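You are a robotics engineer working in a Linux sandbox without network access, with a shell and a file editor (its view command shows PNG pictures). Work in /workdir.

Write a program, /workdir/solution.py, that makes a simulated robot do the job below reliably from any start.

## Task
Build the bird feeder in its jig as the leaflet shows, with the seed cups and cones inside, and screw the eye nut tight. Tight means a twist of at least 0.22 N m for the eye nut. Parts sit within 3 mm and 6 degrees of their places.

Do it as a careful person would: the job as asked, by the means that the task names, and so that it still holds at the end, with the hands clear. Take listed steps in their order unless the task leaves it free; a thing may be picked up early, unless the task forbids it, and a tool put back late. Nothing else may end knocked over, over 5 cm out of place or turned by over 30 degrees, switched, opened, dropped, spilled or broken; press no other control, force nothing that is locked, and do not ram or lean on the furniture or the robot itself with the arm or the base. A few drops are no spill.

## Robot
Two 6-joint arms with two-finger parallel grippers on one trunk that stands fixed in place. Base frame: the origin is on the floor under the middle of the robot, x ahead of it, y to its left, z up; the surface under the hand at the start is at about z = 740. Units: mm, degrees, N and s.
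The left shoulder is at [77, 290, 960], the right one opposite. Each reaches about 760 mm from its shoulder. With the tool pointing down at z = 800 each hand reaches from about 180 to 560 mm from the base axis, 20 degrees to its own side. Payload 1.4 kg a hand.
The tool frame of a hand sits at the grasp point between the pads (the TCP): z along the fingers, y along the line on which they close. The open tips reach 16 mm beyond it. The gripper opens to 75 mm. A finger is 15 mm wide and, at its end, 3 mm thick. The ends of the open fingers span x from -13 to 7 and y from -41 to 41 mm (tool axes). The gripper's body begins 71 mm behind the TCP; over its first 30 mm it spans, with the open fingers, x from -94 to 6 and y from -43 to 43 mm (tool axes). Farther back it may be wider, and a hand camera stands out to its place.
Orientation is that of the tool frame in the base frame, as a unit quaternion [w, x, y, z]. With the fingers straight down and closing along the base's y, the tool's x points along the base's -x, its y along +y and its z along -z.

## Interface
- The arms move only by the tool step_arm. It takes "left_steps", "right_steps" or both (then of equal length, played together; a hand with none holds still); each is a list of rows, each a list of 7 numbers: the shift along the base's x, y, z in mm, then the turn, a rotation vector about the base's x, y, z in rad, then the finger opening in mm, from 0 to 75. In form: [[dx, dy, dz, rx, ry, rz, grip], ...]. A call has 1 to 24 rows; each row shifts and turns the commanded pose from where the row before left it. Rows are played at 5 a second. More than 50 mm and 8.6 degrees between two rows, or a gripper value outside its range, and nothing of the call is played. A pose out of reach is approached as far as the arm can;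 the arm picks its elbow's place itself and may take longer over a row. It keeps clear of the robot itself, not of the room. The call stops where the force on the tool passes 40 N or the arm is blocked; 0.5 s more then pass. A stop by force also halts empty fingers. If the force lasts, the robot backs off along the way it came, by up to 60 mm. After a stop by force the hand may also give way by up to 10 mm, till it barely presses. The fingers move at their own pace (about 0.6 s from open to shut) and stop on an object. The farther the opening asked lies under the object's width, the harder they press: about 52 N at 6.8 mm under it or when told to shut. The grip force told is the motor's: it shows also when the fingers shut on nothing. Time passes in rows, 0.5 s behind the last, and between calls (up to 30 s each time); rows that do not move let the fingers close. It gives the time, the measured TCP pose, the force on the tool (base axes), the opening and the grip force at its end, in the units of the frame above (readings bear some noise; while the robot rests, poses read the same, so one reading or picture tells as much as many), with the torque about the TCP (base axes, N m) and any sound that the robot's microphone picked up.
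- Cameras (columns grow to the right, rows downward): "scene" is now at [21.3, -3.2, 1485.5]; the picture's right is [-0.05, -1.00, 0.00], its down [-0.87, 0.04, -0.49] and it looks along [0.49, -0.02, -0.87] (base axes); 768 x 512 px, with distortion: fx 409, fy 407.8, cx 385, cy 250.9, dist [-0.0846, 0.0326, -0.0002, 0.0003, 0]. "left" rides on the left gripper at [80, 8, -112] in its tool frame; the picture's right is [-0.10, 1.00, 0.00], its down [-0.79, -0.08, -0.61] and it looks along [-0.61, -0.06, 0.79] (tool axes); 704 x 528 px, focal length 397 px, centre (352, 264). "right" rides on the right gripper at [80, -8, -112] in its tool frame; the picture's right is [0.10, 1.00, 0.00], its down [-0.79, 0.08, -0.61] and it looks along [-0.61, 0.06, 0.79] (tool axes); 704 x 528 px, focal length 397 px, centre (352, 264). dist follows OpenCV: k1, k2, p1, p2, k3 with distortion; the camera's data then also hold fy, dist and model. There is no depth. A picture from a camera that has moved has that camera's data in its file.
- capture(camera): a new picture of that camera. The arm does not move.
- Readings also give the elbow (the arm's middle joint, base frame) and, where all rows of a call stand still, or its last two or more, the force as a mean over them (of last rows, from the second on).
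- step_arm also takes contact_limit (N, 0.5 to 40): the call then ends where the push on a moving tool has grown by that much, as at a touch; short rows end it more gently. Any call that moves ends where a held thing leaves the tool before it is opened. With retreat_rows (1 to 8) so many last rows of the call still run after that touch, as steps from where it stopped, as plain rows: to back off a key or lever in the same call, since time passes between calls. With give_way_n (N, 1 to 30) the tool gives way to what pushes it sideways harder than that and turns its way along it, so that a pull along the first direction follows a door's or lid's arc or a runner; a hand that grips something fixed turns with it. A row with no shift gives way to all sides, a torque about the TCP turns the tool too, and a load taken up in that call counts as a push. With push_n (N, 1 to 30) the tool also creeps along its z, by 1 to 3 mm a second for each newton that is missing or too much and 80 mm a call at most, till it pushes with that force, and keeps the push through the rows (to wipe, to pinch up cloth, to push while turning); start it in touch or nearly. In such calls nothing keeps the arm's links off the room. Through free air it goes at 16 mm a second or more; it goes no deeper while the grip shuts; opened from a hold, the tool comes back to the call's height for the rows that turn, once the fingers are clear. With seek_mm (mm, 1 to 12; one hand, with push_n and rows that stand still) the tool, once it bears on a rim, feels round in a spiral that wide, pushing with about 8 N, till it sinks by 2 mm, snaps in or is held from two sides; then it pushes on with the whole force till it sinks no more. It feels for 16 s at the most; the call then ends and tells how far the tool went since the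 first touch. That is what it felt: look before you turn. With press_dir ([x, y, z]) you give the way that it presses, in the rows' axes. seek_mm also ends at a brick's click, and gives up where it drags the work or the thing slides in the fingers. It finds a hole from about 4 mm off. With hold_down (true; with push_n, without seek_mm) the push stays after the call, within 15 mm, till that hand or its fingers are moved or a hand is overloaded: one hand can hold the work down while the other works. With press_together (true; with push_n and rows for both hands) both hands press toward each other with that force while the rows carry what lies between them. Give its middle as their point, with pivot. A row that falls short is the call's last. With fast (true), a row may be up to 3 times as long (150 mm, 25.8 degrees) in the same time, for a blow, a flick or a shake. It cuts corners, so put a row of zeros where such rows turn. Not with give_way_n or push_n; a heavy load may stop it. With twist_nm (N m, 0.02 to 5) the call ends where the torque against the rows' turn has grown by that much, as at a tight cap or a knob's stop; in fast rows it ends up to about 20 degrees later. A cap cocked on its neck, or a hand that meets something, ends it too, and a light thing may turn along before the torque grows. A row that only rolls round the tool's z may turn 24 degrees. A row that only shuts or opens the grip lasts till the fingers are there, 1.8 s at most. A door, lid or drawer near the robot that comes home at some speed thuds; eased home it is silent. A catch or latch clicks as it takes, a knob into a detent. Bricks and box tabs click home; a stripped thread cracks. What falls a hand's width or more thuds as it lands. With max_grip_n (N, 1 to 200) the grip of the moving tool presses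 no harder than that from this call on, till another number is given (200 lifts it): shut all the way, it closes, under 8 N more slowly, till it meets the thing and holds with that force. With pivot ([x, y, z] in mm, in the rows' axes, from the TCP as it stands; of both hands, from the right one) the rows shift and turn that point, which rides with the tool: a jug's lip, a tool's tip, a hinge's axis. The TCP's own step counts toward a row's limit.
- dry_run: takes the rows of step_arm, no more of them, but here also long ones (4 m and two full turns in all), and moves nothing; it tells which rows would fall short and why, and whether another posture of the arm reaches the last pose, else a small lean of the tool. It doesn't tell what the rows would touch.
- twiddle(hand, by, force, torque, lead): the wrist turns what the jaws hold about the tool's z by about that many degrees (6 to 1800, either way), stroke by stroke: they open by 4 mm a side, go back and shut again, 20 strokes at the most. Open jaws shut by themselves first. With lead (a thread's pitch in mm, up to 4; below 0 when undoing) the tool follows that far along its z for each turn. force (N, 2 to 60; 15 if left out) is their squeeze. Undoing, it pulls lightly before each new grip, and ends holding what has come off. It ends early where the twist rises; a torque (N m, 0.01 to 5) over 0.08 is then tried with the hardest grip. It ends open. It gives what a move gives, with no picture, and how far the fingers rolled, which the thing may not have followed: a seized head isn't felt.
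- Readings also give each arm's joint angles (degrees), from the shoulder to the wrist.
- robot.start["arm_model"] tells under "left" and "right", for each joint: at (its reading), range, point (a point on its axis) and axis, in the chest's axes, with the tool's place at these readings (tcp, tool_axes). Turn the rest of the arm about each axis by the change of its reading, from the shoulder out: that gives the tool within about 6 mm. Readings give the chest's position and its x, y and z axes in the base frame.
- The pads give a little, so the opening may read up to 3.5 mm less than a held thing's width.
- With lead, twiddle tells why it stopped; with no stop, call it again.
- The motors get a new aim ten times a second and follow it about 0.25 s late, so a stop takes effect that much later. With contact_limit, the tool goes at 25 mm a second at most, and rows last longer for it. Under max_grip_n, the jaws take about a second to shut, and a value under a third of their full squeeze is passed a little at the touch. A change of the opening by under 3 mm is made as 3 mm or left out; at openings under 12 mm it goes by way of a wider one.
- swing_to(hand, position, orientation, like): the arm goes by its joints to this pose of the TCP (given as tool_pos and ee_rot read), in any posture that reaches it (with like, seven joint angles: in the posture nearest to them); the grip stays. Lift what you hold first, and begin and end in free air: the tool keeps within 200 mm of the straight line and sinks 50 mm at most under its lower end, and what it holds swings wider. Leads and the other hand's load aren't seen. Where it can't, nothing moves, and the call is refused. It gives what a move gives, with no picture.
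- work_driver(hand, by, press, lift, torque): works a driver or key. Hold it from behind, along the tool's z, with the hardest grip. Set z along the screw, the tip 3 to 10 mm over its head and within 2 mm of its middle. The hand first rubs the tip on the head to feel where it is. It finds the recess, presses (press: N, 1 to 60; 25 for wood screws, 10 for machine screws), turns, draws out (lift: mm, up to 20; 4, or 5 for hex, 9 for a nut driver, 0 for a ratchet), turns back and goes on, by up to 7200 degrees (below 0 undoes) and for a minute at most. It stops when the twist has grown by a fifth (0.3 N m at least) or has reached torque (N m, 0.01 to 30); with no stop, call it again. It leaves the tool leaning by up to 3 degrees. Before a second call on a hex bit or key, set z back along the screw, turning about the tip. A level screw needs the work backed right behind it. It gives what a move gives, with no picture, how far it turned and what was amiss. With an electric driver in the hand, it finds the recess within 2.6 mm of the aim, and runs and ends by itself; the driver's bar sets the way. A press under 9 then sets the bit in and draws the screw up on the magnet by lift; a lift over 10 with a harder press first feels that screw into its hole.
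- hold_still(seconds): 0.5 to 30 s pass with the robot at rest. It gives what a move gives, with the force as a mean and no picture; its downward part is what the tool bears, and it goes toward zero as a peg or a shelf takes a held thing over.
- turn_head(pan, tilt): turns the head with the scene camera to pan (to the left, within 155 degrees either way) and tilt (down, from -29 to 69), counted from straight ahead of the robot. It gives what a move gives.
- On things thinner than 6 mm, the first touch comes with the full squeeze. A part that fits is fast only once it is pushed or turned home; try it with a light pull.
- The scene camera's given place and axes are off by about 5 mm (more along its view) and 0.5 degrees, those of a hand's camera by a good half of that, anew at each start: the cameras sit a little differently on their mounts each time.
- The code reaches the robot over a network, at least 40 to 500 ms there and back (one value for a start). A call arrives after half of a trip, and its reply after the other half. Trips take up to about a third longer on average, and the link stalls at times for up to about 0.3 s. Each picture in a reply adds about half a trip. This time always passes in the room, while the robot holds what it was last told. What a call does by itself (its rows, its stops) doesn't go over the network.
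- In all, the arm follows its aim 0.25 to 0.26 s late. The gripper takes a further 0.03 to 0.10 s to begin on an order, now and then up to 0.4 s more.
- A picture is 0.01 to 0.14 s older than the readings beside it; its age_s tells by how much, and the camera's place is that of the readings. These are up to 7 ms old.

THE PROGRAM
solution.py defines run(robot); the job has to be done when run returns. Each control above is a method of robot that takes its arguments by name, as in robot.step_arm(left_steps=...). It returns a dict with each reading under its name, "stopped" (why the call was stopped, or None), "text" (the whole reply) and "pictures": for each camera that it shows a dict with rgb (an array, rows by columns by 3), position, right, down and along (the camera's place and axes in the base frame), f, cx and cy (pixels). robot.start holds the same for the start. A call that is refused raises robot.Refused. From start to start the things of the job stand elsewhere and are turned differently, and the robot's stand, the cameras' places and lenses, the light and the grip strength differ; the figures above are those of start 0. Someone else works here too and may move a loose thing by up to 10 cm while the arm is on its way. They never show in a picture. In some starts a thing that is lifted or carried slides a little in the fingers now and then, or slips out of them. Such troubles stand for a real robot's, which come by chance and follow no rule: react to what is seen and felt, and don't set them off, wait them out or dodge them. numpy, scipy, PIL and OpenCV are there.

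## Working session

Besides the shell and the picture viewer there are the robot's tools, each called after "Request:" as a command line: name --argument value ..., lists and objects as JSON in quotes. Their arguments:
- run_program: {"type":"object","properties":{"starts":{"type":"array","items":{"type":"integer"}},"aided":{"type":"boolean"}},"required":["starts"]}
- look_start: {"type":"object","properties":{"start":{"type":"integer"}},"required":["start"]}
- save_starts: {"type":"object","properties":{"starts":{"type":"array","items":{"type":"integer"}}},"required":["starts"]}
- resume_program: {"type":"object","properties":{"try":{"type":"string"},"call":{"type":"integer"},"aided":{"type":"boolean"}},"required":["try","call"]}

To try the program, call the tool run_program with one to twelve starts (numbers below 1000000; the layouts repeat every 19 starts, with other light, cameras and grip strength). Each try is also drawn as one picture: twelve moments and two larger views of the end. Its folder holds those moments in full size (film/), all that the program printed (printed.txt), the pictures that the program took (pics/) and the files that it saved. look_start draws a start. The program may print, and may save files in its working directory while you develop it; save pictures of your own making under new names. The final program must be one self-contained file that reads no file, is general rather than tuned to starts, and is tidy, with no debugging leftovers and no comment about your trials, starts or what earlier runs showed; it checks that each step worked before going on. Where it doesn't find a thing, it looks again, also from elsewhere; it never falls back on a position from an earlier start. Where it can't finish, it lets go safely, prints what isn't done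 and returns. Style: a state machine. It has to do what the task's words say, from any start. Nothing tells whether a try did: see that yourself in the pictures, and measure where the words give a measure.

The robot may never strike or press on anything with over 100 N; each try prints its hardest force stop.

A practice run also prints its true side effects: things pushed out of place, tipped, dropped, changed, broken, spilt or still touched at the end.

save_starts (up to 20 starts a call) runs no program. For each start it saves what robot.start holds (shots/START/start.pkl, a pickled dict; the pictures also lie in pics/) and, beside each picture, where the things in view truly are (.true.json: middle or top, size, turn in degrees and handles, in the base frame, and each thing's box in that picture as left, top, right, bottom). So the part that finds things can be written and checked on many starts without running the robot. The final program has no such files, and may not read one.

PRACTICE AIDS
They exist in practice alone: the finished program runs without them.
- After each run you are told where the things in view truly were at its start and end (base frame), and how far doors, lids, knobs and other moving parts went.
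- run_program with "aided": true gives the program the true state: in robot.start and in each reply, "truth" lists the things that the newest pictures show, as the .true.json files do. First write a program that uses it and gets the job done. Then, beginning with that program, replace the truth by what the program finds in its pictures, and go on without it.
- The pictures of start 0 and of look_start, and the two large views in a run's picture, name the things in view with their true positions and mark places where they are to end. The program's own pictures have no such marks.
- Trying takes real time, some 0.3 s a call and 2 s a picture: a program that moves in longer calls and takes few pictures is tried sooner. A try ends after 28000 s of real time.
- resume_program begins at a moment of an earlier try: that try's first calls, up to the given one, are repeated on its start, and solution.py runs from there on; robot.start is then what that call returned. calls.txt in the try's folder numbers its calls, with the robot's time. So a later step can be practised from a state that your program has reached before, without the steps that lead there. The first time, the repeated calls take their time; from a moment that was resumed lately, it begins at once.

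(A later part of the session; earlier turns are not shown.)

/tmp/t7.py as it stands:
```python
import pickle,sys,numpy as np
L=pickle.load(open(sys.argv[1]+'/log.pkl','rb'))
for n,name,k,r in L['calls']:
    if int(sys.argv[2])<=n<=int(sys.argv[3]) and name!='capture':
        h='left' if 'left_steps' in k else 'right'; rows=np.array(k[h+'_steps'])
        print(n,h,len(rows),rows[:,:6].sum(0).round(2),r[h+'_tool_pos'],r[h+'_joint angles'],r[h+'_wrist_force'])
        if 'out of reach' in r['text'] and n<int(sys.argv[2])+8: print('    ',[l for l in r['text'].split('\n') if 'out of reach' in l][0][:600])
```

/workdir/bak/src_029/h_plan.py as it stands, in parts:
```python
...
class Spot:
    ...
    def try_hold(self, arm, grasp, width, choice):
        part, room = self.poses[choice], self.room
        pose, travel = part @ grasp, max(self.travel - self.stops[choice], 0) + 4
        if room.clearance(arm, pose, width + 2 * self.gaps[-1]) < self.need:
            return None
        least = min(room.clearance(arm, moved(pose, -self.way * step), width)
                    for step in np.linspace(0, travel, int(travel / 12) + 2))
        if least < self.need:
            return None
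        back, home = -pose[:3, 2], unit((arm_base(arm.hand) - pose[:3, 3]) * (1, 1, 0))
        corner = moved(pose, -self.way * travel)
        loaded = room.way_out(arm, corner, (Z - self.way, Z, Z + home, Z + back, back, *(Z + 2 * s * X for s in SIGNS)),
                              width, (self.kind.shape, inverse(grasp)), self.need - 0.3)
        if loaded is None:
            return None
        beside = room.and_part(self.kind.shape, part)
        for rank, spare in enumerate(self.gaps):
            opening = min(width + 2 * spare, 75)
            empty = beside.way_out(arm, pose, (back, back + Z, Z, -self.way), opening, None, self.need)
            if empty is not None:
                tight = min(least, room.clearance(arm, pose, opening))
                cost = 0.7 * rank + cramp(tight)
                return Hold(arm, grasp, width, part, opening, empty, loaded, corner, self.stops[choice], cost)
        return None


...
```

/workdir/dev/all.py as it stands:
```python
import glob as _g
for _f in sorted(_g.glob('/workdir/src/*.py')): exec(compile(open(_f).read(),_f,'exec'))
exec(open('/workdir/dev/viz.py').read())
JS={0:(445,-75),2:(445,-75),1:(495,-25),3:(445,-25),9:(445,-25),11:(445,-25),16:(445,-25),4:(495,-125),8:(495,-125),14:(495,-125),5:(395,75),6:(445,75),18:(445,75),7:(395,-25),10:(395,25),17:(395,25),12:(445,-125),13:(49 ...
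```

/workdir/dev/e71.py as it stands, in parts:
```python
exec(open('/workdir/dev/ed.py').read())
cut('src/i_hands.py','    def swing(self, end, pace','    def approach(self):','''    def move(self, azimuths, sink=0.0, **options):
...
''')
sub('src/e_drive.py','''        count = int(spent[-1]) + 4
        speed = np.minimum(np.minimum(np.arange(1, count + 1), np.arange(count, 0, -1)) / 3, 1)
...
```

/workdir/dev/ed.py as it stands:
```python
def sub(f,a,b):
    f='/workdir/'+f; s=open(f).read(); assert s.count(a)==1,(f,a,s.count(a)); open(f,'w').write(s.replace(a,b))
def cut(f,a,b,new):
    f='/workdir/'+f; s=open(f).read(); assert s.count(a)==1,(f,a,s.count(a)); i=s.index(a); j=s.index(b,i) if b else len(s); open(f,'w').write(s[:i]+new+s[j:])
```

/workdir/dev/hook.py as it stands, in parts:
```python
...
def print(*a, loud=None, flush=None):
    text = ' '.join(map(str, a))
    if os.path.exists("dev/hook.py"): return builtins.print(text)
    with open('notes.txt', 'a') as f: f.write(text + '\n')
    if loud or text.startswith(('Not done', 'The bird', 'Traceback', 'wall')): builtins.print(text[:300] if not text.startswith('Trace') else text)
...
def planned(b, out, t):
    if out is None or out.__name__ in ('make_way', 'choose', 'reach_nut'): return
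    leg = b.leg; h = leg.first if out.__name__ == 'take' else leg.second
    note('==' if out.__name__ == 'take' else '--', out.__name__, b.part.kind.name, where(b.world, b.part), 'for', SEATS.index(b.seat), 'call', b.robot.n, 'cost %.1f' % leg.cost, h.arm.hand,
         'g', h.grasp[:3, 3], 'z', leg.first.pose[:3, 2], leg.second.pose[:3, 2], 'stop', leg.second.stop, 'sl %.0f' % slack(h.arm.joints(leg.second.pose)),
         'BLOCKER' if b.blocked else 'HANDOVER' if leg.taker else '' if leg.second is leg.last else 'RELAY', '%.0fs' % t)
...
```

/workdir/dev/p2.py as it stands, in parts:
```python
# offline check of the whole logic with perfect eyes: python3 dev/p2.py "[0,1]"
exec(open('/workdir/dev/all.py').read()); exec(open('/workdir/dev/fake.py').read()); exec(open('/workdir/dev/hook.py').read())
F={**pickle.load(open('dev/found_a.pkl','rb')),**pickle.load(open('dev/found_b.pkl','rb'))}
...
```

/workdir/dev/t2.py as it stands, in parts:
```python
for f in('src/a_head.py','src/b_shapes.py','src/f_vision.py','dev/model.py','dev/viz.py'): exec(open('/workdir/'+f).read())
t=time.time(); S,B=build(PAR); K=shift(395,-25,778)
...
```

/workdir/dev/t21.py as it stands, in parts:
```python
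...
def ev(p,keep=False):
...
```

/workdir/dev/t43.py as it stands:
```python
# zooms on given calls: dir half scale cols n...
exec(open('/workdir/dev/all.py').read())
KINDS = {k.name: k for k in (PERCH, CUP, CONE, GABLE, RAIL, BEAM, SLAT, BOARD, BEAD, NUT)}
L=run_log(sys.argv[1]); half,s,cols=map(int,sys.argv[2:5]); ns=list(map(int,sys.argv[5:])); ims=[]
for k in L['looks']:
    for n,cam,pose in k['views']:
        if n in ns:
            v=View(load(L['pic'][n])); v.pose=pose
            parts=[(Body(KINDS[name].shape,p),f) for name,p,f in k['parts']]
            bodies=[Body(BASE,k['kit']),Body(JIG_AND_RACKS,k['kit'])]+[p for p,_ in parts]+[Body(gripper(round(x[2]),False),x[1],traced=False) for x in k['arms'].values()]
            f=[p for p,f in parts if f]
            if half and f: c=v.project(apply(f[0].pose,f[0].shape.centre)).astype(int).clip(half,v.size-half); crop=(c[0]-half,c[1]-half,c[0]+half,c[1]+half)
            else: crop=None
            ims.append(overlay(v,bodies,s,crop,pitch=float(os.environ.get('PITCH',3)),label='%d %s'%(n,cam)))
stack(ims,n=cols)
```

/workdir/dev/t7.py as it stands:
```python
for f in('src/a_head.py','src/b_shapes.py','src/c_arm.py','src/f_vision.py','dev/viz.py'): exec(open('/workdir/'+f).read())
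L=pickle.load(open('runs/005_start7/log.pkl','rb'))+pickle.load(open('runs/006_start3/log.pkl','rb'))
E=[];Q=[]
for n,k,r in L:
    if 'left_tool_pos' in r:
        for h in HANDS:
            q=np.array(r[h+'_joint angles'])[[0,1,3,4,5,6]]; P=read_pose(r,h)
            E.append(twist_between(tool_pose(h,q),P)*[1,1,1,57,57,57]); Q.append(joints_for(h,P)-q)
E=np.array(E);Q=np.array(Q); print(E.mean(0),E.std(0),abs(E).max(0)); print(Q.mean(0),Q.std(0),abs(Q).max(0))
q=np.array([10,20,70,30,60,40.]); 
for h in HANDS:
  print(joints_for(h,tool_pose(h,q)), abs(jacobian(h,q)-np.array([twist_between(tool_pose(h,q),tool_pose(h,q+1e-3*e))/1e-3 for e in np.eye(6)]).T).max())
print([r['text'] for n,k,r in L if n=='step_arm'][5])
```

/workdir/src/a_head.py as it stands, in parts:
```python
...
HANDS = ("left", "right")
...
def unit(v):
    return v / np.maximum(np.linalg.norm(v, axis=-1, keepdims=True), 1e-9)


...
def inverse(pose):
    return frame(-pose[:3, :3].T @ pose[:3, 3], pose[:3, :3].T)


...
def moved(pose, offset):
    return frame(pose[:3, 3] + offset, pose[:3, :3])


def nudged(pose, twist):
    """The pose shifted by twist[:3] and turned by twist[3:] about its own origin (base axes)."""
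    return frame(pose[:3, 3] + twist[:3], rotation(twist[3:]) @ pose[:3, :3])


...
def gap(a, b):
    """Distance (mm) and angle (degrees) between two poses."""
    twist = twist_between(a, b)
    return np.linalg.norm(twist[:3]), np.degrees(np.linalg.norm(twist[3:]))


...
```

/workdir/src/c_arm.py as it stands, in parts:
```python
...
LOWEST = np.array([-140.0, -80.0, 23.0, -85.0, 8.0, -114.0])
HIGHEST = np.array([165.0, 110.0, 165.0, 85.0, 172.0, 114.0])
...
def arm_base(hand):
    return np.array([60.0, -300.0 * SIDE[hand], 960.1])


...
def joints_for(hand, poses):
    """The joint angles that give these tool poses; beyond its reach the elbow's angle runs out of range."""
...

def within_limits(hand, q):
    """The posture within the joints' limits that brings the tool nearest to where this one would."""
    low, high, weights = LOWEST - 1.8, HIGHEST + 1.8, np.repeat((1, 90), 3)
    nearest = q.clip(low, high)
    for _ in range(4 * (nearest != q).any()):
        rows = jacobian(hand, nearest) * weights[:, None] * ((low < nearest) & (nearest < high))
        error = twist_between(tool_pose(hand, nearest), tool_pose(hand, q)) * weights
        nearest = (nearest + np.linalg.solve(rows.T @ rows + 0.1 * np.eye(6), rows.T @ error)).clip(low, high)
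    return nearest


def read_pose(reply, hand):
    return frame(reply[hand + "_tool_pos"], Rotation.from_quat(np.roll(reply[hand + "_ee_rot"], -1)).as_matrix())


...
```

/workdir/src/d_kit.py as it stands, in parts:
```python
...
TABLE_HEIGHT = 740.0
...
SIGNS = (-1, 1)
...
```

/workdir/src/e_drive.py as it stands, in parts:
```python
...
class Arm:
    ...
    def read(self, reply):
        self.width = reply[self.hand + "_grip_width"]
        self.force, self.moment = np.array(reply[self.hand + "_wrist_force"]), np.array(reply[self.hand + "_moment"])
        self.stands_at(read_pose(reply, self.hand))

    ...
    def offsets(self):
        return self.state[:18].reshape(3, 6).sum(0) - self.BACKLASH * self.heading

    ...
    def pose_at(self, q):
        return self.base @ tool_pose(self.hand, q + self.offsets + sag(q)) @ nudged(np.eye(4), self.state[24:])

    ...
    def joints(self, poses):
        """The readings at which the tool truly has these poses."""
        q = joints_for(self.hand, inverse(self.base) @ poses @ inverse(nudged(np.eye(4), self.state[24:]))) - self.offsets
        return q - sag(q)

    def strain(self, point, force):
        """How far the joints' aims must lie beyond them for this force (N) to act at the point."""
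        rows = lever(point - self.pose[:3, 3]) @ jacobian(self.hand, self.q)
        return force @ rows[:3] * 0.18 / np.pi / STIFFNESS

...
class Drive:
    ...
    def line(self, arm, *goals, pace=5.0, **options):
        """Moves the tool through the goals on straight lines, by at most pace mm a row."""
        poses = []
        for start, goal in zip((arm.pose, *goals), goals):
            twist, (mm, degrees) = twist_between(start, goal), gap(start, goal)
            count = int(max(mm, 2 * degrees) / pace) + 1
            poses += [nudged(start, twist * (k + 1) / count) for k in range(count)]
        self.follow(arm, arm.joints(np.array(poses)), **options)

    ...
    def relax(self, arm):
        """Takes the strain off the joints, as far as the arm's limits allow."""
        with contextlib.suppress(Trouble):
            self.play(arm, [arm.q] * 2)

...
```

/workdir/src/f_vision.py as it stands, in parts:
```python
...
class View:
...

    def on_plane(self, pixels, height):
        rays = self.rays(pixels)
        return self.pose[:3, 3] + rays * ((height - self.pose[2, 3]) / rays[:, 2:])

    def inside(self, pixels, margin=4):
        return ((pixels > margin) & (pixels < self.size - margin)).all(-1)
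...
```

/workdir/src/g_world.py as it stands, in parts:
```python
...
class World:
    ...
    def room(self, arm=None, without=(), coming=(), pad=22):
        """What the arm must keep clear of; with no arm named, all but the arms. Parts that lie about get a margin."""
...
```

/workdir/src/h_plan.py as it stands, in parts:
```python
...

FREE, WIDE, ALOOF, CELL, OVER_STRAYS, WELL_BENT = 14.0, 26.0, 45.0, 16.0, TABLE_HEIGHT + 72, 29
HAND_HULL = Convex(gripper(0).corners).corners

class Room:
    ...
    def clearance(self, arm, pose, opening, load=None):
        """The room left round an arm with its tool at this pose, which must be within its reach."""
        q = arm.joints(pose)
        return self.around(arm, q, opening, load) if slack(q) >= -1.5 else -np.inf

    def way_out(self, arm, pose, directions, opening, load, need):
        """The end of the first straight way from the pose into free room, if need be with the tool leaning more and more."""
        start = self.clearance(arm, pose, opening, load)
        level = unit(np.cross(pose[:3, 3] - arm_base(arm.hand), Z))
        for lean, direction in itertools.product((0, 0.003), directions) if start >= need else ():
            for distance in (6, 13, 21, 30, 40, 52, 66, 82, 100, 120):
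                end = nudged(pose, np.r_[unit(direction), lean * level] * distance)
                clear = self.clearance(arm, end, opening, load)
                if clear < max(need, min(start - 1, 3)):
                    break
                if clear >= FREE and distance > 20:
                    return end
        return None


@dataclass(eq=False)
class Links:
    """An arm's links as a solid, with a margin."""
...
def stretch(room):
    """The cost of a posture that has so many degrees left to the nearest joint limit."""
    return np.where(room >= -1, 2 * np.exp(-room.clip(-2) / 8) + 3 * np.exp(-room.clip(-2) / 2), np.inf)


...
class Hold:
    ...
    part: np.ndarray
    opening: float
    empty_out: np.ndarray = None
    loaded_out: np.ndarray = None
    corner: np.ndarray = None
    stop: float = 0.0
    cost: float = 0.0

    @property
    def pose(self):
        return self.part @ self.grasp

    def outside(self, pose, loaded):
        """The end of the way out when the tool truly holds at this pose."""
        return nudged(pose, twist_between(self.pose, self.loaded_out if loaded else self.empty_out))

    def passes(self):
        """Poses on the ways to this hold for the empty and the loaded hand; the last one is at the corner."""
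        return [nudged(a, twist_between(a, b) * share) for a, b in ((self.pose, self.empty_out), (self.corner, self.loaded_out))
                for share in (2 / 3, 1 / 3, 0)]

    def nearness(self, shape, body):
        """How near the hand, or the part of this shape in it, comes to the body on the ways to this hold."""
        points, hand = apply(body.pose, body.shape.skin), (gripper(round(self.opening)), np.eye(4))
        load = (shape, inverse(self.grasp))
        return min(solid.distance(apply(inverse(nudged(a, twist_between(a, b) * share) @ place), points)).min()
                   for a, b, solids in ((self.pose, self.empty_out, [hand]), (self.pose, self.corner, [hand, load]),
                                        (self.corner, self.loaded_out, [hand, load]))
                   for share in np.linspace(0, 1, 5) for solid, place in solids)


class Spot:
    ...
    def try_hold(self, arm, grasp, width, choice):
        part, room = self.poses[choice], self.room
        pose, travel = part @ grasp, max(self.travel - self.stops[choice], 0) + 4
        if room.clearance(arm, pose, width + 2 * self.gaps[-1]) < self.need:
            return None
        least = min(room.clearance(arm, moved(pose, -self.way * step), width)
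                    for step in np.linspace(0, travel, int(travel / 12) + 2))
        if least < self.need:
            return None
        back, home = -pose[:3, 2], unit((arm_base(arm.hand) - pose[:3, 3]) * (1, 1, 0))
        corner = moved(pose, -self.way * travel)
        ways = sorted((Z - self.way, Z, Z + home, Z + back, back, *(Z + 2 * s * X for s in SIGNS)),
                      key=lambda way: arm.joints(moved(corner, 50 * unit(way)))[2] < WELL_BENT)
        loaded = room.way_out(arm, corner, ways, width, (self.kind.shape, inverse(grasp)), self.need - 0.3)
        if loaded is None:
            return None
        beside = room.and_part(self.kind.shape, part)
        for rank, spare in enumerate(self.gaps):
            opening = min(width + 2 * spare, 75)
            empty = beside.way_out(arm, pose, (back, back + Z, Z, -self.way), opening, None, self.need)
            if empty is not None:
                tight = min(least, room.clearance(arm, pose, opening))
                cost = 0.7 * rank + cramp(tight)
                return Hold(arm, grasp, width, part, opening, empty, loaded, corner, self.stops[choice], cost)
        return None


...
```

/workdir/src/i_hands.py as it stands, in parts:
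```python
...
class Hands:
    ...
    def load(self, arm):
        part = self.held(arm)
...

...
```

View /workdir/pics/z.png

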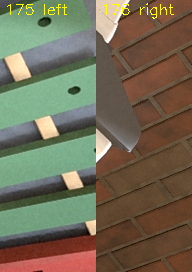

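```bash
cd /workdir; python3 dev/t43.py runs/029_start168 0 1 2 175 176 2>&1 | tail -3; python3 /tmp/t7.py runs/029_start170 264 272; python3 /tmp/t7.py runs/029_start178 36 41;  python3 - <<'EOF'
import pickle
for d,n in (('029_start168',174),('029_start170',267),('029_start178',37)):
    L=pickle.load(open('/workdir/runs/'+d+'/log.pkl','rb'))
    print([c[3]['text'] for c in L['calls'] if c[0]==n][0].replace('\n',' | '))
EOF
```

```text
264 right 12 [-2.24 -2.43 -2.41 -0.01  0.01  0.  ] [438.1, 51.7, 811.5] [41.5, 57.3, 0.0, 57.3, 61.2, 100.3, 101.2] [-0.1, 0.3, 3.9]
265 right 2 [ 1.62  2.11  2.87  0.01 -0.01 -0.  ] [438.9, 51.7, 812.4] [41.4, 57.3, 0.0, 57.0, 61.5, 100.2, 101.2] [-1.1, -1.1, -0.4]
266 right 1 [0. 0. 0. 0. 0. 0.] [436.8, 50.5, 810.3] [41.5, 57.3, 0.0, 57.4, 61.5, 100.3, 101.2] [-1.2, -2.3, 0.1]
267 right 16 [-5.530e+00  8.400e+00  9.917e+01 -0.000e+00  1.000e-02 -1.000e-02] [469.9, 94.1, 918.6] [42.5, 59.7, 0.0, 30.5, 74.1, 100.2, 102.3] [-0.4, 0.2, -2.6]
270 right 1 [0. 0. 0. 0. 0. 0.] [469.8, 93.5, 920.2] [42.6, 59.4, 0.0, 30.7, 74.1, 100.2, 102.4] [-0.4, 0.3, -2.6]
271 right 19 [-1.6936e+02 -2.7802e+02 -4.6130e+01 -1.8000e-01  3.1000e-01  3.7000e-01] [260.6, -217.5, 864.9] [21.3, 8.2, 0.0, 123.8, 58.0, 101.6, 60.8] [1.2, 0.5, -0.2]
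37 right 21 [ 2.3407e+02 -1.9276e+02  6.8720e+01 -2.0000e-02  0.0000e+00 -3.0000e-02] [510.6, -58.8, 883.3] [25.9, 66.5, 0.0, 23.1, 80.1, 89.6, 25.3] [-1.3, -1.3, -0.6]
38 left 22 [ 239.07 -363.38    9.23   -1.04   -0.99   -1.17] [468.2, 62.8, 849.9] [16.7, 33.2, 0.0, 105.9, 7.0, 38.7, -47.9] [-2.5, 0.0, 0.7]
41 right 21 [ 8.3300e+00  1.9000e+00 -1.0092e+02  0.0000e+00 -1.0000e-02  1.0000e-02] [500.6, -64.4, 787.0] [25.8, 66.9, 0.0, 44.5, 62.4, 89.4, 24.9] [-1.1, -0.6, 1.4]
time_s: 451.3 | left_tool_pos: [521.4, -49.3, 914.6] | left_ee_rot: [0.005, -0.475, 0.862, -0.174] | left_wrist_force: [-2.2, 0.3, -1.9] | left_moment: [-0.36, -0.56, 0.0] | left_grip_width: 29.2 | left_grasp_force: 21.4 | left_joint angles: [30.0, 66.9, 0.0, 20.6, 74.8, 80.3, 89.3] | left_elbow: [288.0, 167.9, 1064.0] | right_tool_pos: [337.8, -115.4, 839.8] | right_ee_rot: [0.178, -0.361, 0.778, 0.483] | right_wrist_force: [-0.2, 0.5, 0.9] | right_moment: [0.01, -0.01, 0.01] | right_grip_width: 13.9 | right_grasp_force: 0.1 | right_joint angles: [9.8, 25.8, 0.0, 123.3, 21.5, 28.4, -34.3] | right_elbow: [192.9, -276.8, 1197.9] | left joints allow a turn about the tool's z of: [0.0, -20.0] | chest position: [0.1, 0.0, 960.0] | chest axes: [[1.0, 0.0, 0.0], [0.0, 1.0, 0.0], [0.0, 0.0, 1.0]] | head pan, tilt: [-0.3, 60.9]
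time_s: 638.1 | left_tool_pos: [315.3, 68.7, 903.5] | left_ee_rot: [0.472, 0.145, 0.866, -0.079] | left_wrist_force: [-0.6, 0.3, 0.0] | left_moment: [0.02, 0.04, -0.01] | left_grip_width: 14.1 | left_grasp_force: 0.1 | left_joint angles: [53.0, -9.4, 0.0, 148.0, -10.8, 118.0, 20.1] | left_elbow: [46.0, 318.3, 1220.1] | right_tool_pos: [469.9, 94.1, 918.6] | right_ee_rot: [0.125, 0.502, 0.85, 0.103] | right_wrist_force: [-0.4, 0.2, -2.6] | right_moment: [0.44, -0.47, 0.03] | right_grip_width: 43.6 | right_grasp_force: 0.1 | right_joint angles: [42.5, 59.7, 0.0, 30.5, 74.1, 100.2, 102.3] | right_elbow: [242.9, -131.9, 1093.0] | right joints allow a turn about the tool's z of: [10.0, 0.0] | chest position: [-0.0, 0.1, 959.9] | chest axes: [[1.0, 0.0, 0.0], [0.0, 1.0, 0.0], [0.0, 0.0, 1.0]] | head pan, tilt: [15.3, 61.1]
time_s: 113.0 | left_tool_pos: [230.9, 423.8, 841.6] | left_ee_rot: [-0.158, 0.071, 0.983, 0.064] | left_wrist_force: [0.7, -0.4, 0.5] | left_moment: [0.0, 0.01, 0.03] | left_grip_width: 13.9 | left_grasp_force: 0.1 | left_joint angles: [-19.7, 17.2, 0.0, 124.8, 51.9, 103.9, -26.2] | left_elbow: [152.1, 333.0, 1212.0] | right_tool_pos: [510.6, -58.8, 883.3] | right_ee_rot: [0.079, -0.005, 0.996, 0.042] | right_wrist_force: [-1.3, -1.3, -0.6] | right_moment: [0.08, -0.26, -0.01] | right_grip_width: 8.8 | right_grasp_force: 31.6 | right_joint angles: [25.9, 66.5, 0.0, 23.1, 80.1, 89.6, 25.3] | right_elbow: [296.1, -184.9, 1064.8] | right joints allow a turn about the tool's z of: [90.0, -20.0] | chest position: [-0.0, -0.2, 960.0] | chest axes: [[1.0, 0.0, 0.0], [0.0, 1.0, 0.0], [0.0, 0.0, 1.0]] | head pan, tilt: [-4.5, 64.5]
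```

View /workdir/pics/z.png

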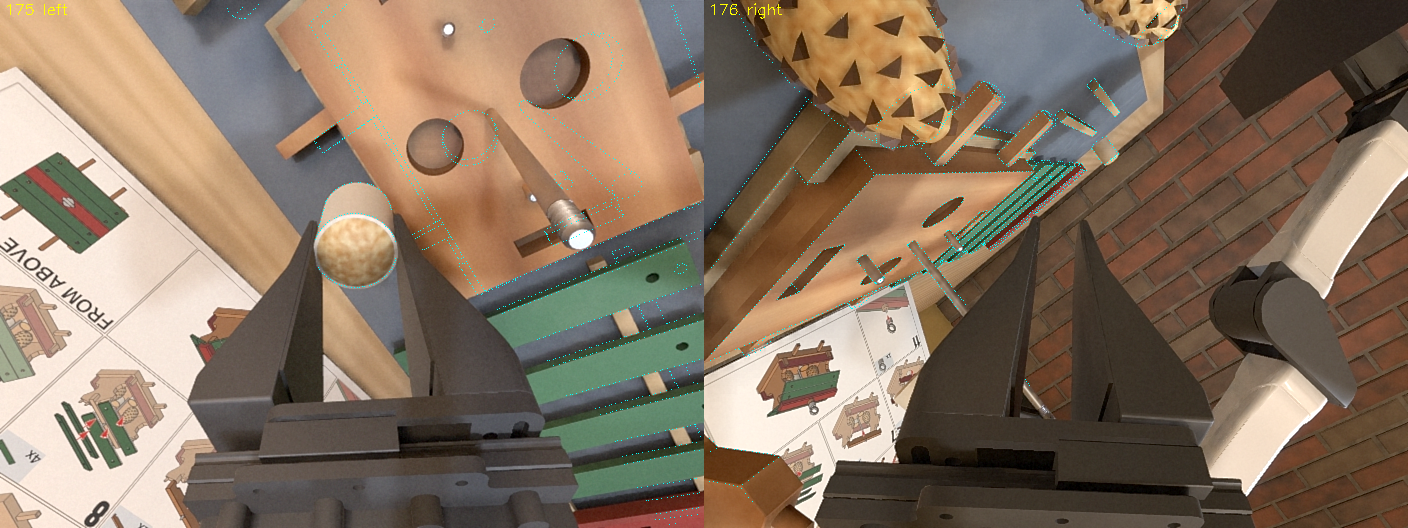

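```bash
cd /workdir; cat > /tmp/t84.py <<'EOF'
exec(open('/workdir/dev/all.py').read())
import glob
np.set_printoptions(precision=1, suppress=True, linewidth=200)
out=[]
for d in sorted(glob.glob('runs/02[56789]_start*')):
    try: L=pickle.load(open(d+'/log.pkl','rb'))
    except Exception: continue
    if not L['looks']: continue
    for h in HANDS:
        T=None; ev=[]
        for n,name,k,r in L['calls']:
            if name!='step_arm': continue
            if T is None: T=read_pose(r,h); continue
            if h+'_steps' not in k: continue
            for row in k[h+'_steps']: T=nudged(T,np.array(row[:6]))
            R=read_pose(r,h); q=joints_for(h,R); a=joints_for(h,T)
            bad=bool(r['stopped']) or 'out of reach' in r['text']
            cont=len(k[h+'_steps'])==24 and np.linalg.norm(k[h+'_steps'][-1][:3])>3
            if bad: T=R
            elif not cont and gap(T,R)[0]<60: ev.append((q[3],a[3],n,np.linalg.norm(r[h+'_moment'])))
        S=np.array([k['arms'][h][4] for k in L['looks']]); 
        if S.shape[1]!=30 or not ev: continue
        e=max(ev); off=S[-1,3]
        early=[k['arms'][h][4] for k in L['looks'] if k['views'][0][0]<=max(e[2],45)][-1]
        out.append((e[0]+off,d[5:],h[0],'max reading %.1f aim %.1f call %d M %.2f'%e,'offset end %.1f then %.1f basex %.0f %.0f'%(off,early[3],S[-1,18],early[18])))
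for o in sorted(out)[::-1][:34]: print('%.1f'%o[0],*o[1:])
print([ (o[1:],) for o in out if o[1][-3:] in ('168','170','178','159')])
EOF
python3 /tmp/t84.py; grep -n "slack(" src/*.py | cut -c1-170
```

```text
88.5 027_start144 r max reading 87.3 aim 88.7 call 212 M 0.02 offset end 1.2 then 1.2 basex 5 6
88.3 027_start143 r max reading 86.4 aim 84.8 call 775 M 0.05 offset end 1.9 then 1.9 basex 12 11
87.6 027_start139 l max reading 85.3 aim 86.2 call 613 M 0.07 offset end 2.3 then 2.4 basex 2 2
87.5 027_start138 l max reading 86.7 aim 86.6 call 592 M 0.08 offset end 0.8 then 0.8 basex 9 10
87.5 028_start148 r max reading 87.0 aim 86.2 call 778 M 0.03 offset end 0.5 then 0.5 basex 7 6
87.4 028_start163 r max reading 86.3 aim 86.2 call 246 M 0.06 offset end 1.1 then 1.1 basex 10 10
87.0 028_start157 l max reading 86.3 aim 88.0 call 588 M 0.03 offset end 0.8 then 0.8 basex -3 -3
87.0 029_start167 r max reading 86.3 aim 85.4 call 959 M 0.05 offset end 0.7 then 0.9 basex 2 -0
86.9 028_start159 r max reading 85.3 aim 86.8 call 998 M 0.06 offset end 1.7 then 1.7 basex 9 9
86.8 028_start152 r max reading 87.5 aim 88.5 call 723 M 0.03 offset end -0.7 then -0.6 basex -0 -1
86.4 029_start176 l max reading 85.8 aim 86.1 call 1006 M 0.04 offset end 0.6 then 0.6 basex 6 6
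86.3 027_start142 r max reading 83.8 aim 87.0 call 185 M 0.17 offset end 2.5 then 2.3 basex 10 9
86.2 027_start147 r max reading 86.7 aim 86.5 call 757 M 0.03 offset end -0.5 then -0.5 basex -6 -7
86.0 029_start171 r max reading 87.0 aim 86.5 call 723 M 0.04 offset end -0.9 then -0.9 basex -0 -1
86.0 029_start178 r max reading 84.3 aim 83.9 call 311 M 0.03 offset end 1.7 then 2.4 basex 10 6
85.5 029_start184 l max reading 86.7 aim 86.8 call 709 M 0.01 offset end -1.2 then -1.2 basex 0 0
85.4 027_start145 r max reading 86.3 aim 86.7 call 544 M 0.00 offset end -1.0 then -0.8 basex -5 -5
85.3 027_start137 r max reading 84.7 aim 85.4 call 182 M 0.03 offset end 0.6 then 0.8 basex 4 3
85.1 028_start152 l max reading 85.0 aim 87.2 call 929 M 0.06 offset end 0.1 then 0.1 basex -2 -2
85.1 029_start168 r max reading 83.0 aim 81.4 call 834 M 0.07 offset end 2.1 then 2.3 basex 11 10
84.8 028_start151 l max reading 84.0 aim 84.4 call 809 M 0.04 offset end 0.8 then 0.9 basex 14 14
84.7 028_start149 r max reading 82.1 aim 80.0 call 386 M 0.06 offset end 2.6 then 2.6 basex 2 3
84.6 026_start127 l max reading 86.2 aim 86.2 call 113 M 0.03 offset end -1.5 then -1.5 basex 5 5
84.5 027_start146 l max reading 85.9 aim 83.8 call 878 M 0.04 offset end -1.4 then -1.2 basex -13 -6
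84.5 028_start164 r max reading 85.6 aim 84.5 call 530 M 0.05 offset end -1.1 then -1.0 basex -4 -5
84.2 029_start183 r max reading 85.0 aim 84.5 call 572 M 0.05 offset end -0.9 then -0.7 basex 3 3
84.2 026_start126 r max reading 85.1 aim 85.9 call 223 M 0.03 offset end -0.9 then -0.8 basex 10 11
84.0 029_start169 r max reading 84.2 aim 84.7 call 33 M 0.04 offset end -0.2 then -0.0 basex -2 -2
83.9 025_start108 l max reading 84.9 aim 83.2 call 247 M 0.03 offset end -1.0 then -1.2 basex -1 0
83.9 029_start174 r max reading 84.0 aim 84.7 call 251 M 0.09 offset end -0.1 then -0.2 basex 6 9
83.9 027_start136 r max reading 84.2 aim 85.5 call 230 M 0.05 offset end -0.4 then -0.1 basex 11 9
83.9 026_start123 r max reading 81.6 aim 82.9 call 37 M 0.07 offset end 2.3 then 2.5 basex 18 16
83.8 028_start150 r max reading 83.8 aim 85.0 call 36 M 0.03 offset end -0.0 then -0.2 basex 4 6
83.3 027_start144 l max reading 80.4 aim 79.1 call 844 M 0.03 offset end 3.0 then 3.0 basex 11 11
[(('028_start159', 'l', 'max reading 83.5 aim 83.8 call 692 M 0.01', 'offset end -0.4 then -0.4 basex -1 -1'),), (('028_start159', 'r', 'max reading 85.3 aim 86.8 call 998 M 0.06', 'offset end 1.7 then 1.7 basex 9 9'),), (('029_start168', 'l', 'max reading 76.5 aim 75.0 call 720 M 0.05', 'offset end 3.5 then 3.7 basex 21 21'),), (('029_start168', 'r', 'max reading 83.0 aim 81.4 call 834 M 0.07', 'offset end 2.1 then 2.3 basex 11 10'),), (('029_start170', 'l', 'max reading 77.9 aim 77.5 call 191 M 0.05', 'offset end 1.0 then 1.1 basex 14 13'),), (('029_start170', 'r', 'max reading 75.2 aim 76.2 call 252 M 0.04', 'offset end 7.8 then 6.7 basex 32 38'),), (('029_start178', 'l', 'max reading 82.9 aim 83.9 call 604 M 0.05', 'offset end -0.6 then -0.6 basex -1 -1'),), (('029_start178', 'r', 'max reading 84.3 aim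 83.9 call 311 M 0.03', 'offset end 1.7 then 2.4 basex 10 6'),)]
src/c_arm.py:62:def slack(q):
src/h_plan.py:61:        return self.around(arm, q, opening, load) if slack(q) >= -1.5 else -np.inf
src/h_plan.py:115:        nodes += [q for q in fresh if slack(q) > 0 and room.around(arm, q, opening, load, WIDE) >= max(margin, FREE)]
src/h_plan.py:142:    return poses[slack(arm.joints(poses)) > 4]
src/h_plan.py:224:            cost = (stretch(np.minimum(slack(inside), slack(outside))) + straightness(outside)
src/h_plan.py:373:    costs = sum(stretch(slack(hold.arm.joints(MEETINGS @ hold.grasp)) - 8) for hold in pair) + (MEETINGS[:, 2, 3] - 900) / 300
src/i_hands.py:69:        bound = (1.5 * (1 - abs(unit(sight) @ side)) ** 2 + np.linalg.norm(sight, axis=1) / 200 + np.exp(-slack(q) / 8)
src/i_hands.py:451:            costs = stretch(slack(postures).min(0) - 4) + straightness(postures[0]) + (lean / 45) ** 2
```

```bash
cd /workdir; cat > /tmp/e31.py <<'EOF'
exec(open('/workdir/dev/ed.py').read())
import re
sub('src/f_vision.py','''    def on_plane(self, pixels, height):
        rays = self.rays(pixels)
        return self.pose[:3, 3] + rays * ((height - self.pose[2, 3]) / rays[:, 2:])

''','')
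cut('src/c_arm.py','def slack(q):','def within_limits','')
sub('src/e_drive.py','''    def strain(self, point, force):''','''    @property
    def highest(self):
        """The joints' upper limits as read; a wrist that is truly bent more than it reads meets its stop earlier."""
        return HIGHEST - np.eye(6)[3] * np.clip(2 * self.offsets[3] - 3, 0, 12)

    def slack(self, q):
        """Degrees to the nearest joint limit; those of the wrist count for less as two of its axes come into line."""
        spare = np.minimum(q - LOWEST, self.highest - q)
        spare[..., 3::2] = np.minimum(spare[..., 3::2], spare[..., 3::2] * abs(np.sin(np.radians(q[..., 4:5]))))
        return spare.min(-1)

    def overreach(self, pose):
        """By how many degrees the elbow is too straight, or the wrist too bent, to be sure of getting to the pose."""
        q = self.joints(pose)
        return max(LOWEST[2] + 6 - q[2], q[3] + 6 - self.highest[3], 0)

    def strain(self, point, force):''')
sub('src/e_drive.py','''        poses = []
        for start, goal in zip((arm.pose''','''        if gap(arm.pose, arm.pose_at(arm.aim))[0] > 12:
            self.relax(arm)
        poses = []
        for start, goal in zip((arm.pose''')
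for f in ('src/h_plan.py','src/i_hands.py'):
    s=open(f).read(); s=s.replace('stretch(slack(hold.arm','stretch(hold.arm.slack(hold.arm'); s=re.sub(r'(?<![.\w])slack\(','arm.slack(',s); open(f,'w').write(s)
sub('src/h_plan.py','''        ways = sorted((Z - self.way, Z, Z + home, Z + back, back, *(Z + 2 * s * X for s in SIGNS)),
                      key=lambda way: arm.joints(moved(corner, 50 * unit(way)))[2] < WELL_BENT)
        loaded = room.way_out(arm, corner, ways, width, (self.kind.shape, inverse(grasp)), self.need - 0.3)
''','''        loaded = room.way_out(arm, corner, (Z - self.way, Z, Z + home, Z + back, back, *(Z + 2 * s * X for s in SIGNS)),
                              width, (self.kind.shape, inverse(grasp)), self.need - 0.3)
''')
sub('src/h_plan.py','''FREE, WIDE, ALOOF, CELL, OVER_STRAYS, WELL_BENT = 14.0, 26.0, 45.0, 16.0, TABLE_HEIGHT + 72, 29
''','''FREE, WIDE, ALOOF, CELL, OVER_STRAYS = 14.0, 26.0, 45.0, 16.0, TABLE_HEIGHT + 72
''')
cut('src/h_plan.py','''        """The end of the first straight way from the pose''','''@dataclass(eq=False)
class Links''','''        """The end of a straight way from the pose into free room, if need be with the tool leaning more and more.

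        It is the first of the ways that the arm can go with ease, or else the easiest.
        """
        start, easy, ends = self.clearance(arm, pose, opening, load), arm.overreach(pose) + 1, []
        level = unit(np.cross(pose[:3, 3] - arm_base(arm.hand), Z))
        for lean, direction in itertools.product((0, 0.003), directions) if start >= need else ():
            for distance in (6, 13, 21, 30, 40, 52, 66, 82, 100, 120):
                end = nudged(pose, np.r_[unit(direction), lean * level] * distance)
                if ends and arm.overreach(end) > arm.overreach(ends[-1]) - 1:
                    break
                clear = self.clearance(arm, end, opening, load)
                if clear < max(need, min(start - 1, 3)):
                    break
                if clear >= FREE and distance > 20:
                    ends.append(end)
                    break
            if ends and arm.overreach(ends[-1]) < easy:
                break
        return ends[-1] if ends else None


''')
sub('dev/hook.py',"% slack(h.arm.joints(leg.second.pose))","% h.arm.slack(h.arm.joints(leg.second.pose)), 'ov %.0f %.0f %.0f' % tuple(h.arm.overreach(p) if p is not None else -1 for p in (leg.second.pose, leg.second.loaded_out, leg.second.empty_out))")
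EOF
python3 /tmp/e31.py; grep -n "slack(" src/*.py | cut -c1-190; cat dev/p7.py; export OMP_NUM_THREADS=1 OPENBLAS_NUM_THREADS=1; (timeout 280 python3 -u dev/p2.py "[39]" > /tmp/o1.txt 2>&1 &  timeout 280 python3 -u dev/p2.py "[42]" > /tmp/o2.txt 2>&1 & wait); grep -a -h -E "=====|Trouble|swing|open|Not done|built|Error|line " /tmp/o1.txt /tmp/o2.txt; grep -a -h -e "-- fit" /tmp/o1.txt /tmp/o2.txt | sed 's/ g \[.*stop/ stop/' | cut -c1-120
```

```text
src/e_drive.py:107:    def slack(self, q):
src/h_plan.py:61:        return self.around(arm, q, opening, load) if arm.slack(q) >= -1.5 else -np.inf
src/h_plan.py:123:        nodes += [q for q in fresh if arm.slack(q) > 0 and room.around(arm, q, opening, load, WIDE) >= max(margin, FREE)]
src/h_plan.py:150:    return poses[arm.slack(arm.joints(poses)) > 4]
src/h_plan.py:232:            cost = (stretch(np.minimum(arm.slack(inside), arm.slack(outside))) + straightness(outside)
src/h_plan.py:380:    costs = sum(stretch(hold.arm.slack(hold.arm.joints(MEETINGS @ hold.grasp)) - 8) for hold in pair) + (MEETINGS[:, 2, 3] - 900) / 300
src/i_hands.py:69:        bound = (1.5 * (1 - abs(unit(sight) @ side)) ** 2 + np.linalg.norm(sight, axis=1) / 200 + np.exp(-arm.slack(q) / 8)
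src/i_hands.py:451:            costs = stretch(arm.slack(postures).min(0) - 4) + straightness(postures[0]) + (lean / 45) ** 2
import sys
__name__='x'; exec(open('/workdir/dev/p2.py').read())
for n,dx,dy in eval(sys.argv[1]):
    t=time.time(); b=setup(n)
    for a in b.drive.arms: a.state[18]=dx; a.state[19]=dy
    print('=====',n,n%19,JS[n%19],dx,dy,flush=True); b.run(b.choose); print('open',len(b.open_seats()),'calls',b.robot.n,'sim %.0f'%b.robot.t,'cpu %.0f'%(time.time()-t),flush=True)
  File "/workdir/dev/p2.py", line 43, in <module>
    t=time.time(); b=setup(n); print('=====',n,JS[n%19],flush=True); b.run(b.choose); print('open',len(b.open_seats()),'calls',b.robot.n,'sim %.0f'%b.robot.t,'cpu %.0f'%(time.time()-t),flush=True)
  File "/workdir/dev/p2.py", line 39, in setup
  File "/workdir/src/i_hands.py", line 32, in park
  File "/workdir/src/i_hands.py", line 32, in <genexpr>
  File "/workdir/src/i_hands.py", line 28, in try_go
  File "/workdir/src/e_drive.py", line 188, in sweep
  File "/workdir/src/e_drive.py", line 179, in follow
  File "/workdir/src/e_drive.py", line 167, in play
  File "/workdir/src/e_drive.py", line 151, in step
  File "<string>", line 17, in step_arm
NameError: name 'slack' is not defined. Did you mean: 'stack'?
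  File "/workdir/dev/p2.py", line 43, in <module>
    t=time.time(); b=setup(n); print('=====',n,JS[n%19],flush=True); b.run(b.choose); print('open',len(b.open_seats()),'calls',b.robot.n,'sim %.0f'%b.robot.t,'cpu %.0f'%(time.time()-t),flush=True)
  File "/workdir/dev/p2.py", line 39, in setup
  File "/workdir/src/i_hands.py", line 32, in park
  File "/workdir/src/i_hands.py", line 32, in <genexpr>
  File "/workdir/src/i_hands.py", line 28, in try_go
  File "/workdir/src/e_drive.py", line 188, in sweep
  File "/workdir/src/e_drive.py", line 179, in follow
  File "/workdir/src/e_drive.py", line 167, in play
  File "/workdir/src/e_drive.py", line 151, in step
  File "<string>", line 17, in step_arm
NameError: name 'slack' is not defined. Did you mean: 'stack'?
```

```bash
cd /workdir; cat >> dev/fake.py <<'EOF'
def slack(q):
    spare = np.minimum(q - LOWEST, HIGHEST - q)
    spare[..., 3::2] = np.minimum(spare[..., 3::2], spare[..., 3::2] * abs(np.sin(np.radians(q[..., 4:5]))))
    return spare.min(-1)
EOF
export OMP_NUM_THREADS=1 OPENBLAS_NUM_THREADS=1; (timeout 280 python3 -u dev/p2.py "[39]" > /tmp/o1.txt 2>&1 &  timeout 280 python3 -u dev/p2.py "[42]" > /tmp/o2.txt 2>&1 & wait); grep -a -h -E "=====|Trouble|swing|open|Not done|built|Error|line " /tmp/o1.txt /tmp/o2.txt; grep -a -h -e "-- fit" /tmp/o1.txt /tmp/o2.txt | sed 's/ g \[.*stop/ stop/' | cut -c1-120
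```

```text
===== 39 (495, -25)
Trouble: no way was found for the second hand.
Trouble: no way was found for the second hand.
===== 42 (495, -125)
   swing 4.2 right 35 60 -30
   swing 2.8 right 35 59.4 -30.6
   swing 7.2 left 65 -35.5 -95.5
   swing 4.6 right 35 82.0 -8.0
   swing 6.1 left 55 -12.8 -72.8
The bird feeder is built.
open 0 calls 585 sim 1334 cpu 138
   -- fit perch [-126  142   18] for 0 call 11 cost 1.9 right stop 0 sl 44 ov 0 0 0  0s
   -- fit perch [-128  184   14] for 1 call 28 cost 3.0 left stop 0 sl 38 ov 0 0 0  0s
   -- fit perch [-127  226   15] for 2 call 45 cost 0.4 left stop 0 sl 42 ov 0 0 0  0s
   -- fit perch [-127  269   17] for 3 call 62 cost 0.5 left stop 0 sl 40 ov 0 0 0  0s
   -- fit seed cup [-123    2    5] for 4 call 80 cost 5.2 right stop 0 sl 16 ov 0 0 0  0s
   -- fit seed cup [-143  400    1] for 5 call 99 cost 2.8 left stop 0 sl 9 ov 0 0 0  0s
   -- fit cone [-155   75    2] for 6 call 119 cost 2.9 right stop 0 sl 16 ov 0 0 0  0s
   -- fit cone [ -66 -189   34] for 7 call 139 cost 2.1 right stop 0 sl 9 ov 0 0 0  0s
   -- fit gable [  38 -150   29] for 8 call 158 cost 1.1 right stop 0 sl 34 ov 0 0 0  0s
   -- fit gable [  37 -201   29] for 9 call 174 cost 0.6 right stop 0 sl 40 ov 0 0 0  0s
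   -- fit side rail [  41 -256   29] for 10 call 191 cost 4.5 right stop 0 sl 25 ov 0 0 0  0s
   -- fit side rail [  41 -305   28] for 11 call 212 cost 1.7 right stop 0 sl 39 ov 0 0 0  0s
   -- fit ridge beam [  41 -359   24] for 12 call 233 cost 2.8 right stop 0 sl 28 ov 0 0 0  0s
   -- fit roof slat [ 38 142  74] for 13 call 257 cost 0.6 left stop 0.0 sl 52 ov 0 0 0  0s
   -- fit roof slat [-104 -127  258] for 14 call 320 cost 5.8 right stop 0.0 sl 9 ov 0 0 0  0s
   -- fit roof slat [-107   73  265] for 15 call 349 cost 16.8 right stop 6.0 sl 10 ov 0 0 0  0s
   -- fit roof slat [ 41 323  13] for 16 call 364 cost 8.8 left stop 4.6 sl 33 ov 0 0 0  0s
   -- fit ridge board [-18 452  -3] for 17 call 381 cost 3.8 left stop 0 sl 31 ov 0 0 0  0s
   -- fit perch [-126  142   18] for 0 call 10 cost 1.3 right stop 0 sl 54 ov 0 0 0  0s
   -- fit perch [-129  184   15] for 1 call 29 cost 1.9 right stop 0 sl 46 ov 0 0 0  0s
   -- fit perch [-126  226   17] for 2 call 47 cost 1.3 right stop 0 sl 46 ov 0 0 0  0s
   -- fit perch [-128  268   16] for 3 call 64 cost 0.5 left stop 0 sl 37 ov 0 0 0  0s
   -- fit seed cup [-151  308    5] for 4 call 84 cost 4.9 right stop 0 sl 13 ov 0 0 0  0s
   -- fit seed cup [-173  484   -3] for 5 call 102 cost 5.4 left stop 7 sl 63 ov 0 0 0  0s
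   -- fit cone [-129  -10    3] for 6 call 118 cost 0.9 right stop 0 sl 35 ov 0 0 0  0s
   -- fit cone [-177 -101    1] for 7 call 137 cost 1.2 right stop 0 sl 11 ov 0 0 0  0s
   -- fit gable [  39 -149   29] for 8 call 155 cost 0.6 right stop 0 sl 37 ov 0 0 0  0s
   -- fit gable [  37 -201   30] for 9 call 171 cost 0.6 right stop 0 sl 52 ov 0 0 0  0s
   -- fit side rail [  40 -255   29] for 10 call 188 cost 3.5 right stop 0 sl 22 ov 0 0 0  0s
   -- fit side rail [  40 -304   30] for 11 call 207 cost 1.8 right stop 0 sl 44 ov 0 0 0  0s
   -- fit ridge beam [  42 -359   26] for 12 call 228 cost 3.0 right stop 0 sl 25 ov 0 0 0  0s
   -- fit roof slat [-14 172  48] for 13 call 253 cost 1.2 left stop 0.0 sl 51 ov 0 0 0  0s
   -- fit roof slat [-166  279  125] for 14 call 285 cost 9.0 left stop 3.0 sl 16 ov 0 0 0  0s
   -- fit roof slat [-229  -22  189] for 15 call 313 cost 15.4 left stop 6.0 sl 21 ov 0 0 0  0s
   -- fit roof slat [ 42 322  13] for 16 call 328 cost 11.5 left stop 6.0 sl 44 ov 0 0 0  0s
   -- fit ridge board [ 96 400   7] for 17 call 345 cost 5.0 left stop 0 sl 32 ov 0 0 0  0s
   -- fit spacer [  30 -440    1] for 18 call 365 cost 4.8 right stop 6 sl 9 ov 0 0 0  0s
   -- fit eye nut [-142 -310   18] for 19 call 383 cost 3.7 right stop 0 sl 27 ov 0 0 0  0s
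```

```bash
cd /workdir; grep -a -E "==|--|Trouble" /tmp/o1.txt | sed 's/ g \[.*stop/ stop/' | cut -c1-130 | tail -32
```

```text
   == take gable [  40 -150  -14] for 8 call 151 cost 2.5 right stop 0 sl 34 ov 0 0 0  1s
   -- fit gable [  38 -150   29] for 8 call 158 cost 1.1 right stop 0 sl 34 ov 0 0 0  0s
   == take gable [  40 -200  -14] for 9 call 168 cost 1.0 right stop 0 sl 39 ov 0 0 0  0s
   -- fit gable [  37 -201   29] for 9 call 174 cost 0.6 right stop 0 sl 40 ov 0 0 0  0s
   == take side rail [  40 -255   -7] for 10 call 185 cost 5.8 right stop 0 sl 23 ov 0 0 0  6s
   -- fit side rail [  41 -256   29] for 10 call 191 cost 4.5 right stop 0 sl 25 ov 0 0 0  0s
   == take side rail [  40 -305   -7] for 11 call 206 cost 2.6 right stop 0 sl 39 ov 0 0 0  3s
   -- fit side rail [  41 -305   28] for 11 call 212 cost 1.7 right stop 0 sl 39 ov 0 0 0  0s
   == take ridge beam [  40 -358   -8] for 12 call 226 cost 4.1 right stop 0 sl 29 ov 0 0 0  1s
   -- fit ridge beam [  41 -359   24] for 12 call 233 cost 2.8 right stop 0 sl 28 ov 0 0 0  0s
   == take roof slat [ 40 142 -18] for 13 call 251 cost 5.5 left stop 0.0 sl 53 ov 0 0 0  3s
   -- fit roof slat [ 38 142  74] for 13 call 257 cost 0.6 left stop 0.0 sl 52 ov 0 0 0  0s
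   == take roof slat [ 40 202 -18] for 14 call 270 cost 13.1 left stop 0.0 sl 18 ov 0 0 0 HANDOVER 8s
   -- hand_over roof slat [ 42 202  15] for 14 call 276 cost 10.0 left stop 0.0 sl 28 ov 0 0 0 HANDOVER 3s
Trouble: no way was found for the second hand.
   -- hand_over roof slat [-167 -126  265] for 14 call 283 cost 10.6 left stop 0.0 sl 27 ov 0 0 0 HANDOVER 2s
Trouble: no way was found for the second hand.
   -- set_down roof slat [-164 -126  260] for 14 call 289 cost 10.8 left stop 3 sl 56 ov 0 0 0  0s
   == take roof slat [-160  -30  -26] for 14 call 301 cost 18.0 left stop 0.0 sl 26 ov 0 0 0 HANDOVER 7s
   -- hand_over roof slat [-159  -30    8] for 14 call 308 cost 7.7 left stop 0.0 sl 35 ov 0 0 0 HANDOVER 2s
   -- fit roof slat [-104 -127  258] for 14 call 320 cost 5.8 right stop 0.0 sl 9 ov 0 0 0  0s
   == take roof slat [ 40 262 -18] for 15 call 332 cost 21.4 left stop 0.0 sl 18 ov 0 0 0 HANDOVER 7s
   -- hand_over roof slat [ 39 263  15] for 15 call 338 cost 19.2 left stop 0.0 sl 19 ov 0 0 0 HANDOVER 7s
   -- fit roof slat [-107   73  265] for 15 call 349 cost 16.8 right stop 6.0 sl 10 ov 0 0 0  0s
   == take roof slat [ 40 322 -18] for 16 call 358 cost 12.8 left stop 6.0 sl 31 ov 0 0 0  5s
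   -- fit roof slat [ 41 323  13] for 16 call 364 cost 8.8 left stop 4.6 sl 33 ov 0 0 0  0s
   == take ridge board [-19 452 -34] for 17 call 374 cost 9.2 left stop 0 sl 32 ov 0 0 0  0s
   -- fit ridge board [-18 452  -3] for 17 call 381 cost 3.8 left stop 0 sl 31 ov 0 0 0  0s
   == take spacer [ -46 -392  -25] for 18 call 393 cost 11.9 right stop 0.0 sl 25 ov 0 0 0 HANDOVER 32s
   -- set_down spacer [ -48 -391    9] for 18 call 400 cost 4.3 right stop 3 sl 46 ov 0 0 0  31s
   == take spacer [-130 -345  -25] for 18 call 408 cost 12.2 right stop 0.0 sl 25 ov 0 0 0 HANDOVER 30s
   -- set_down spacer [-130 -343    8] for 18 call 414 cost 4.1 right stop 3 sl 49 ov 0 0 0  30s
```

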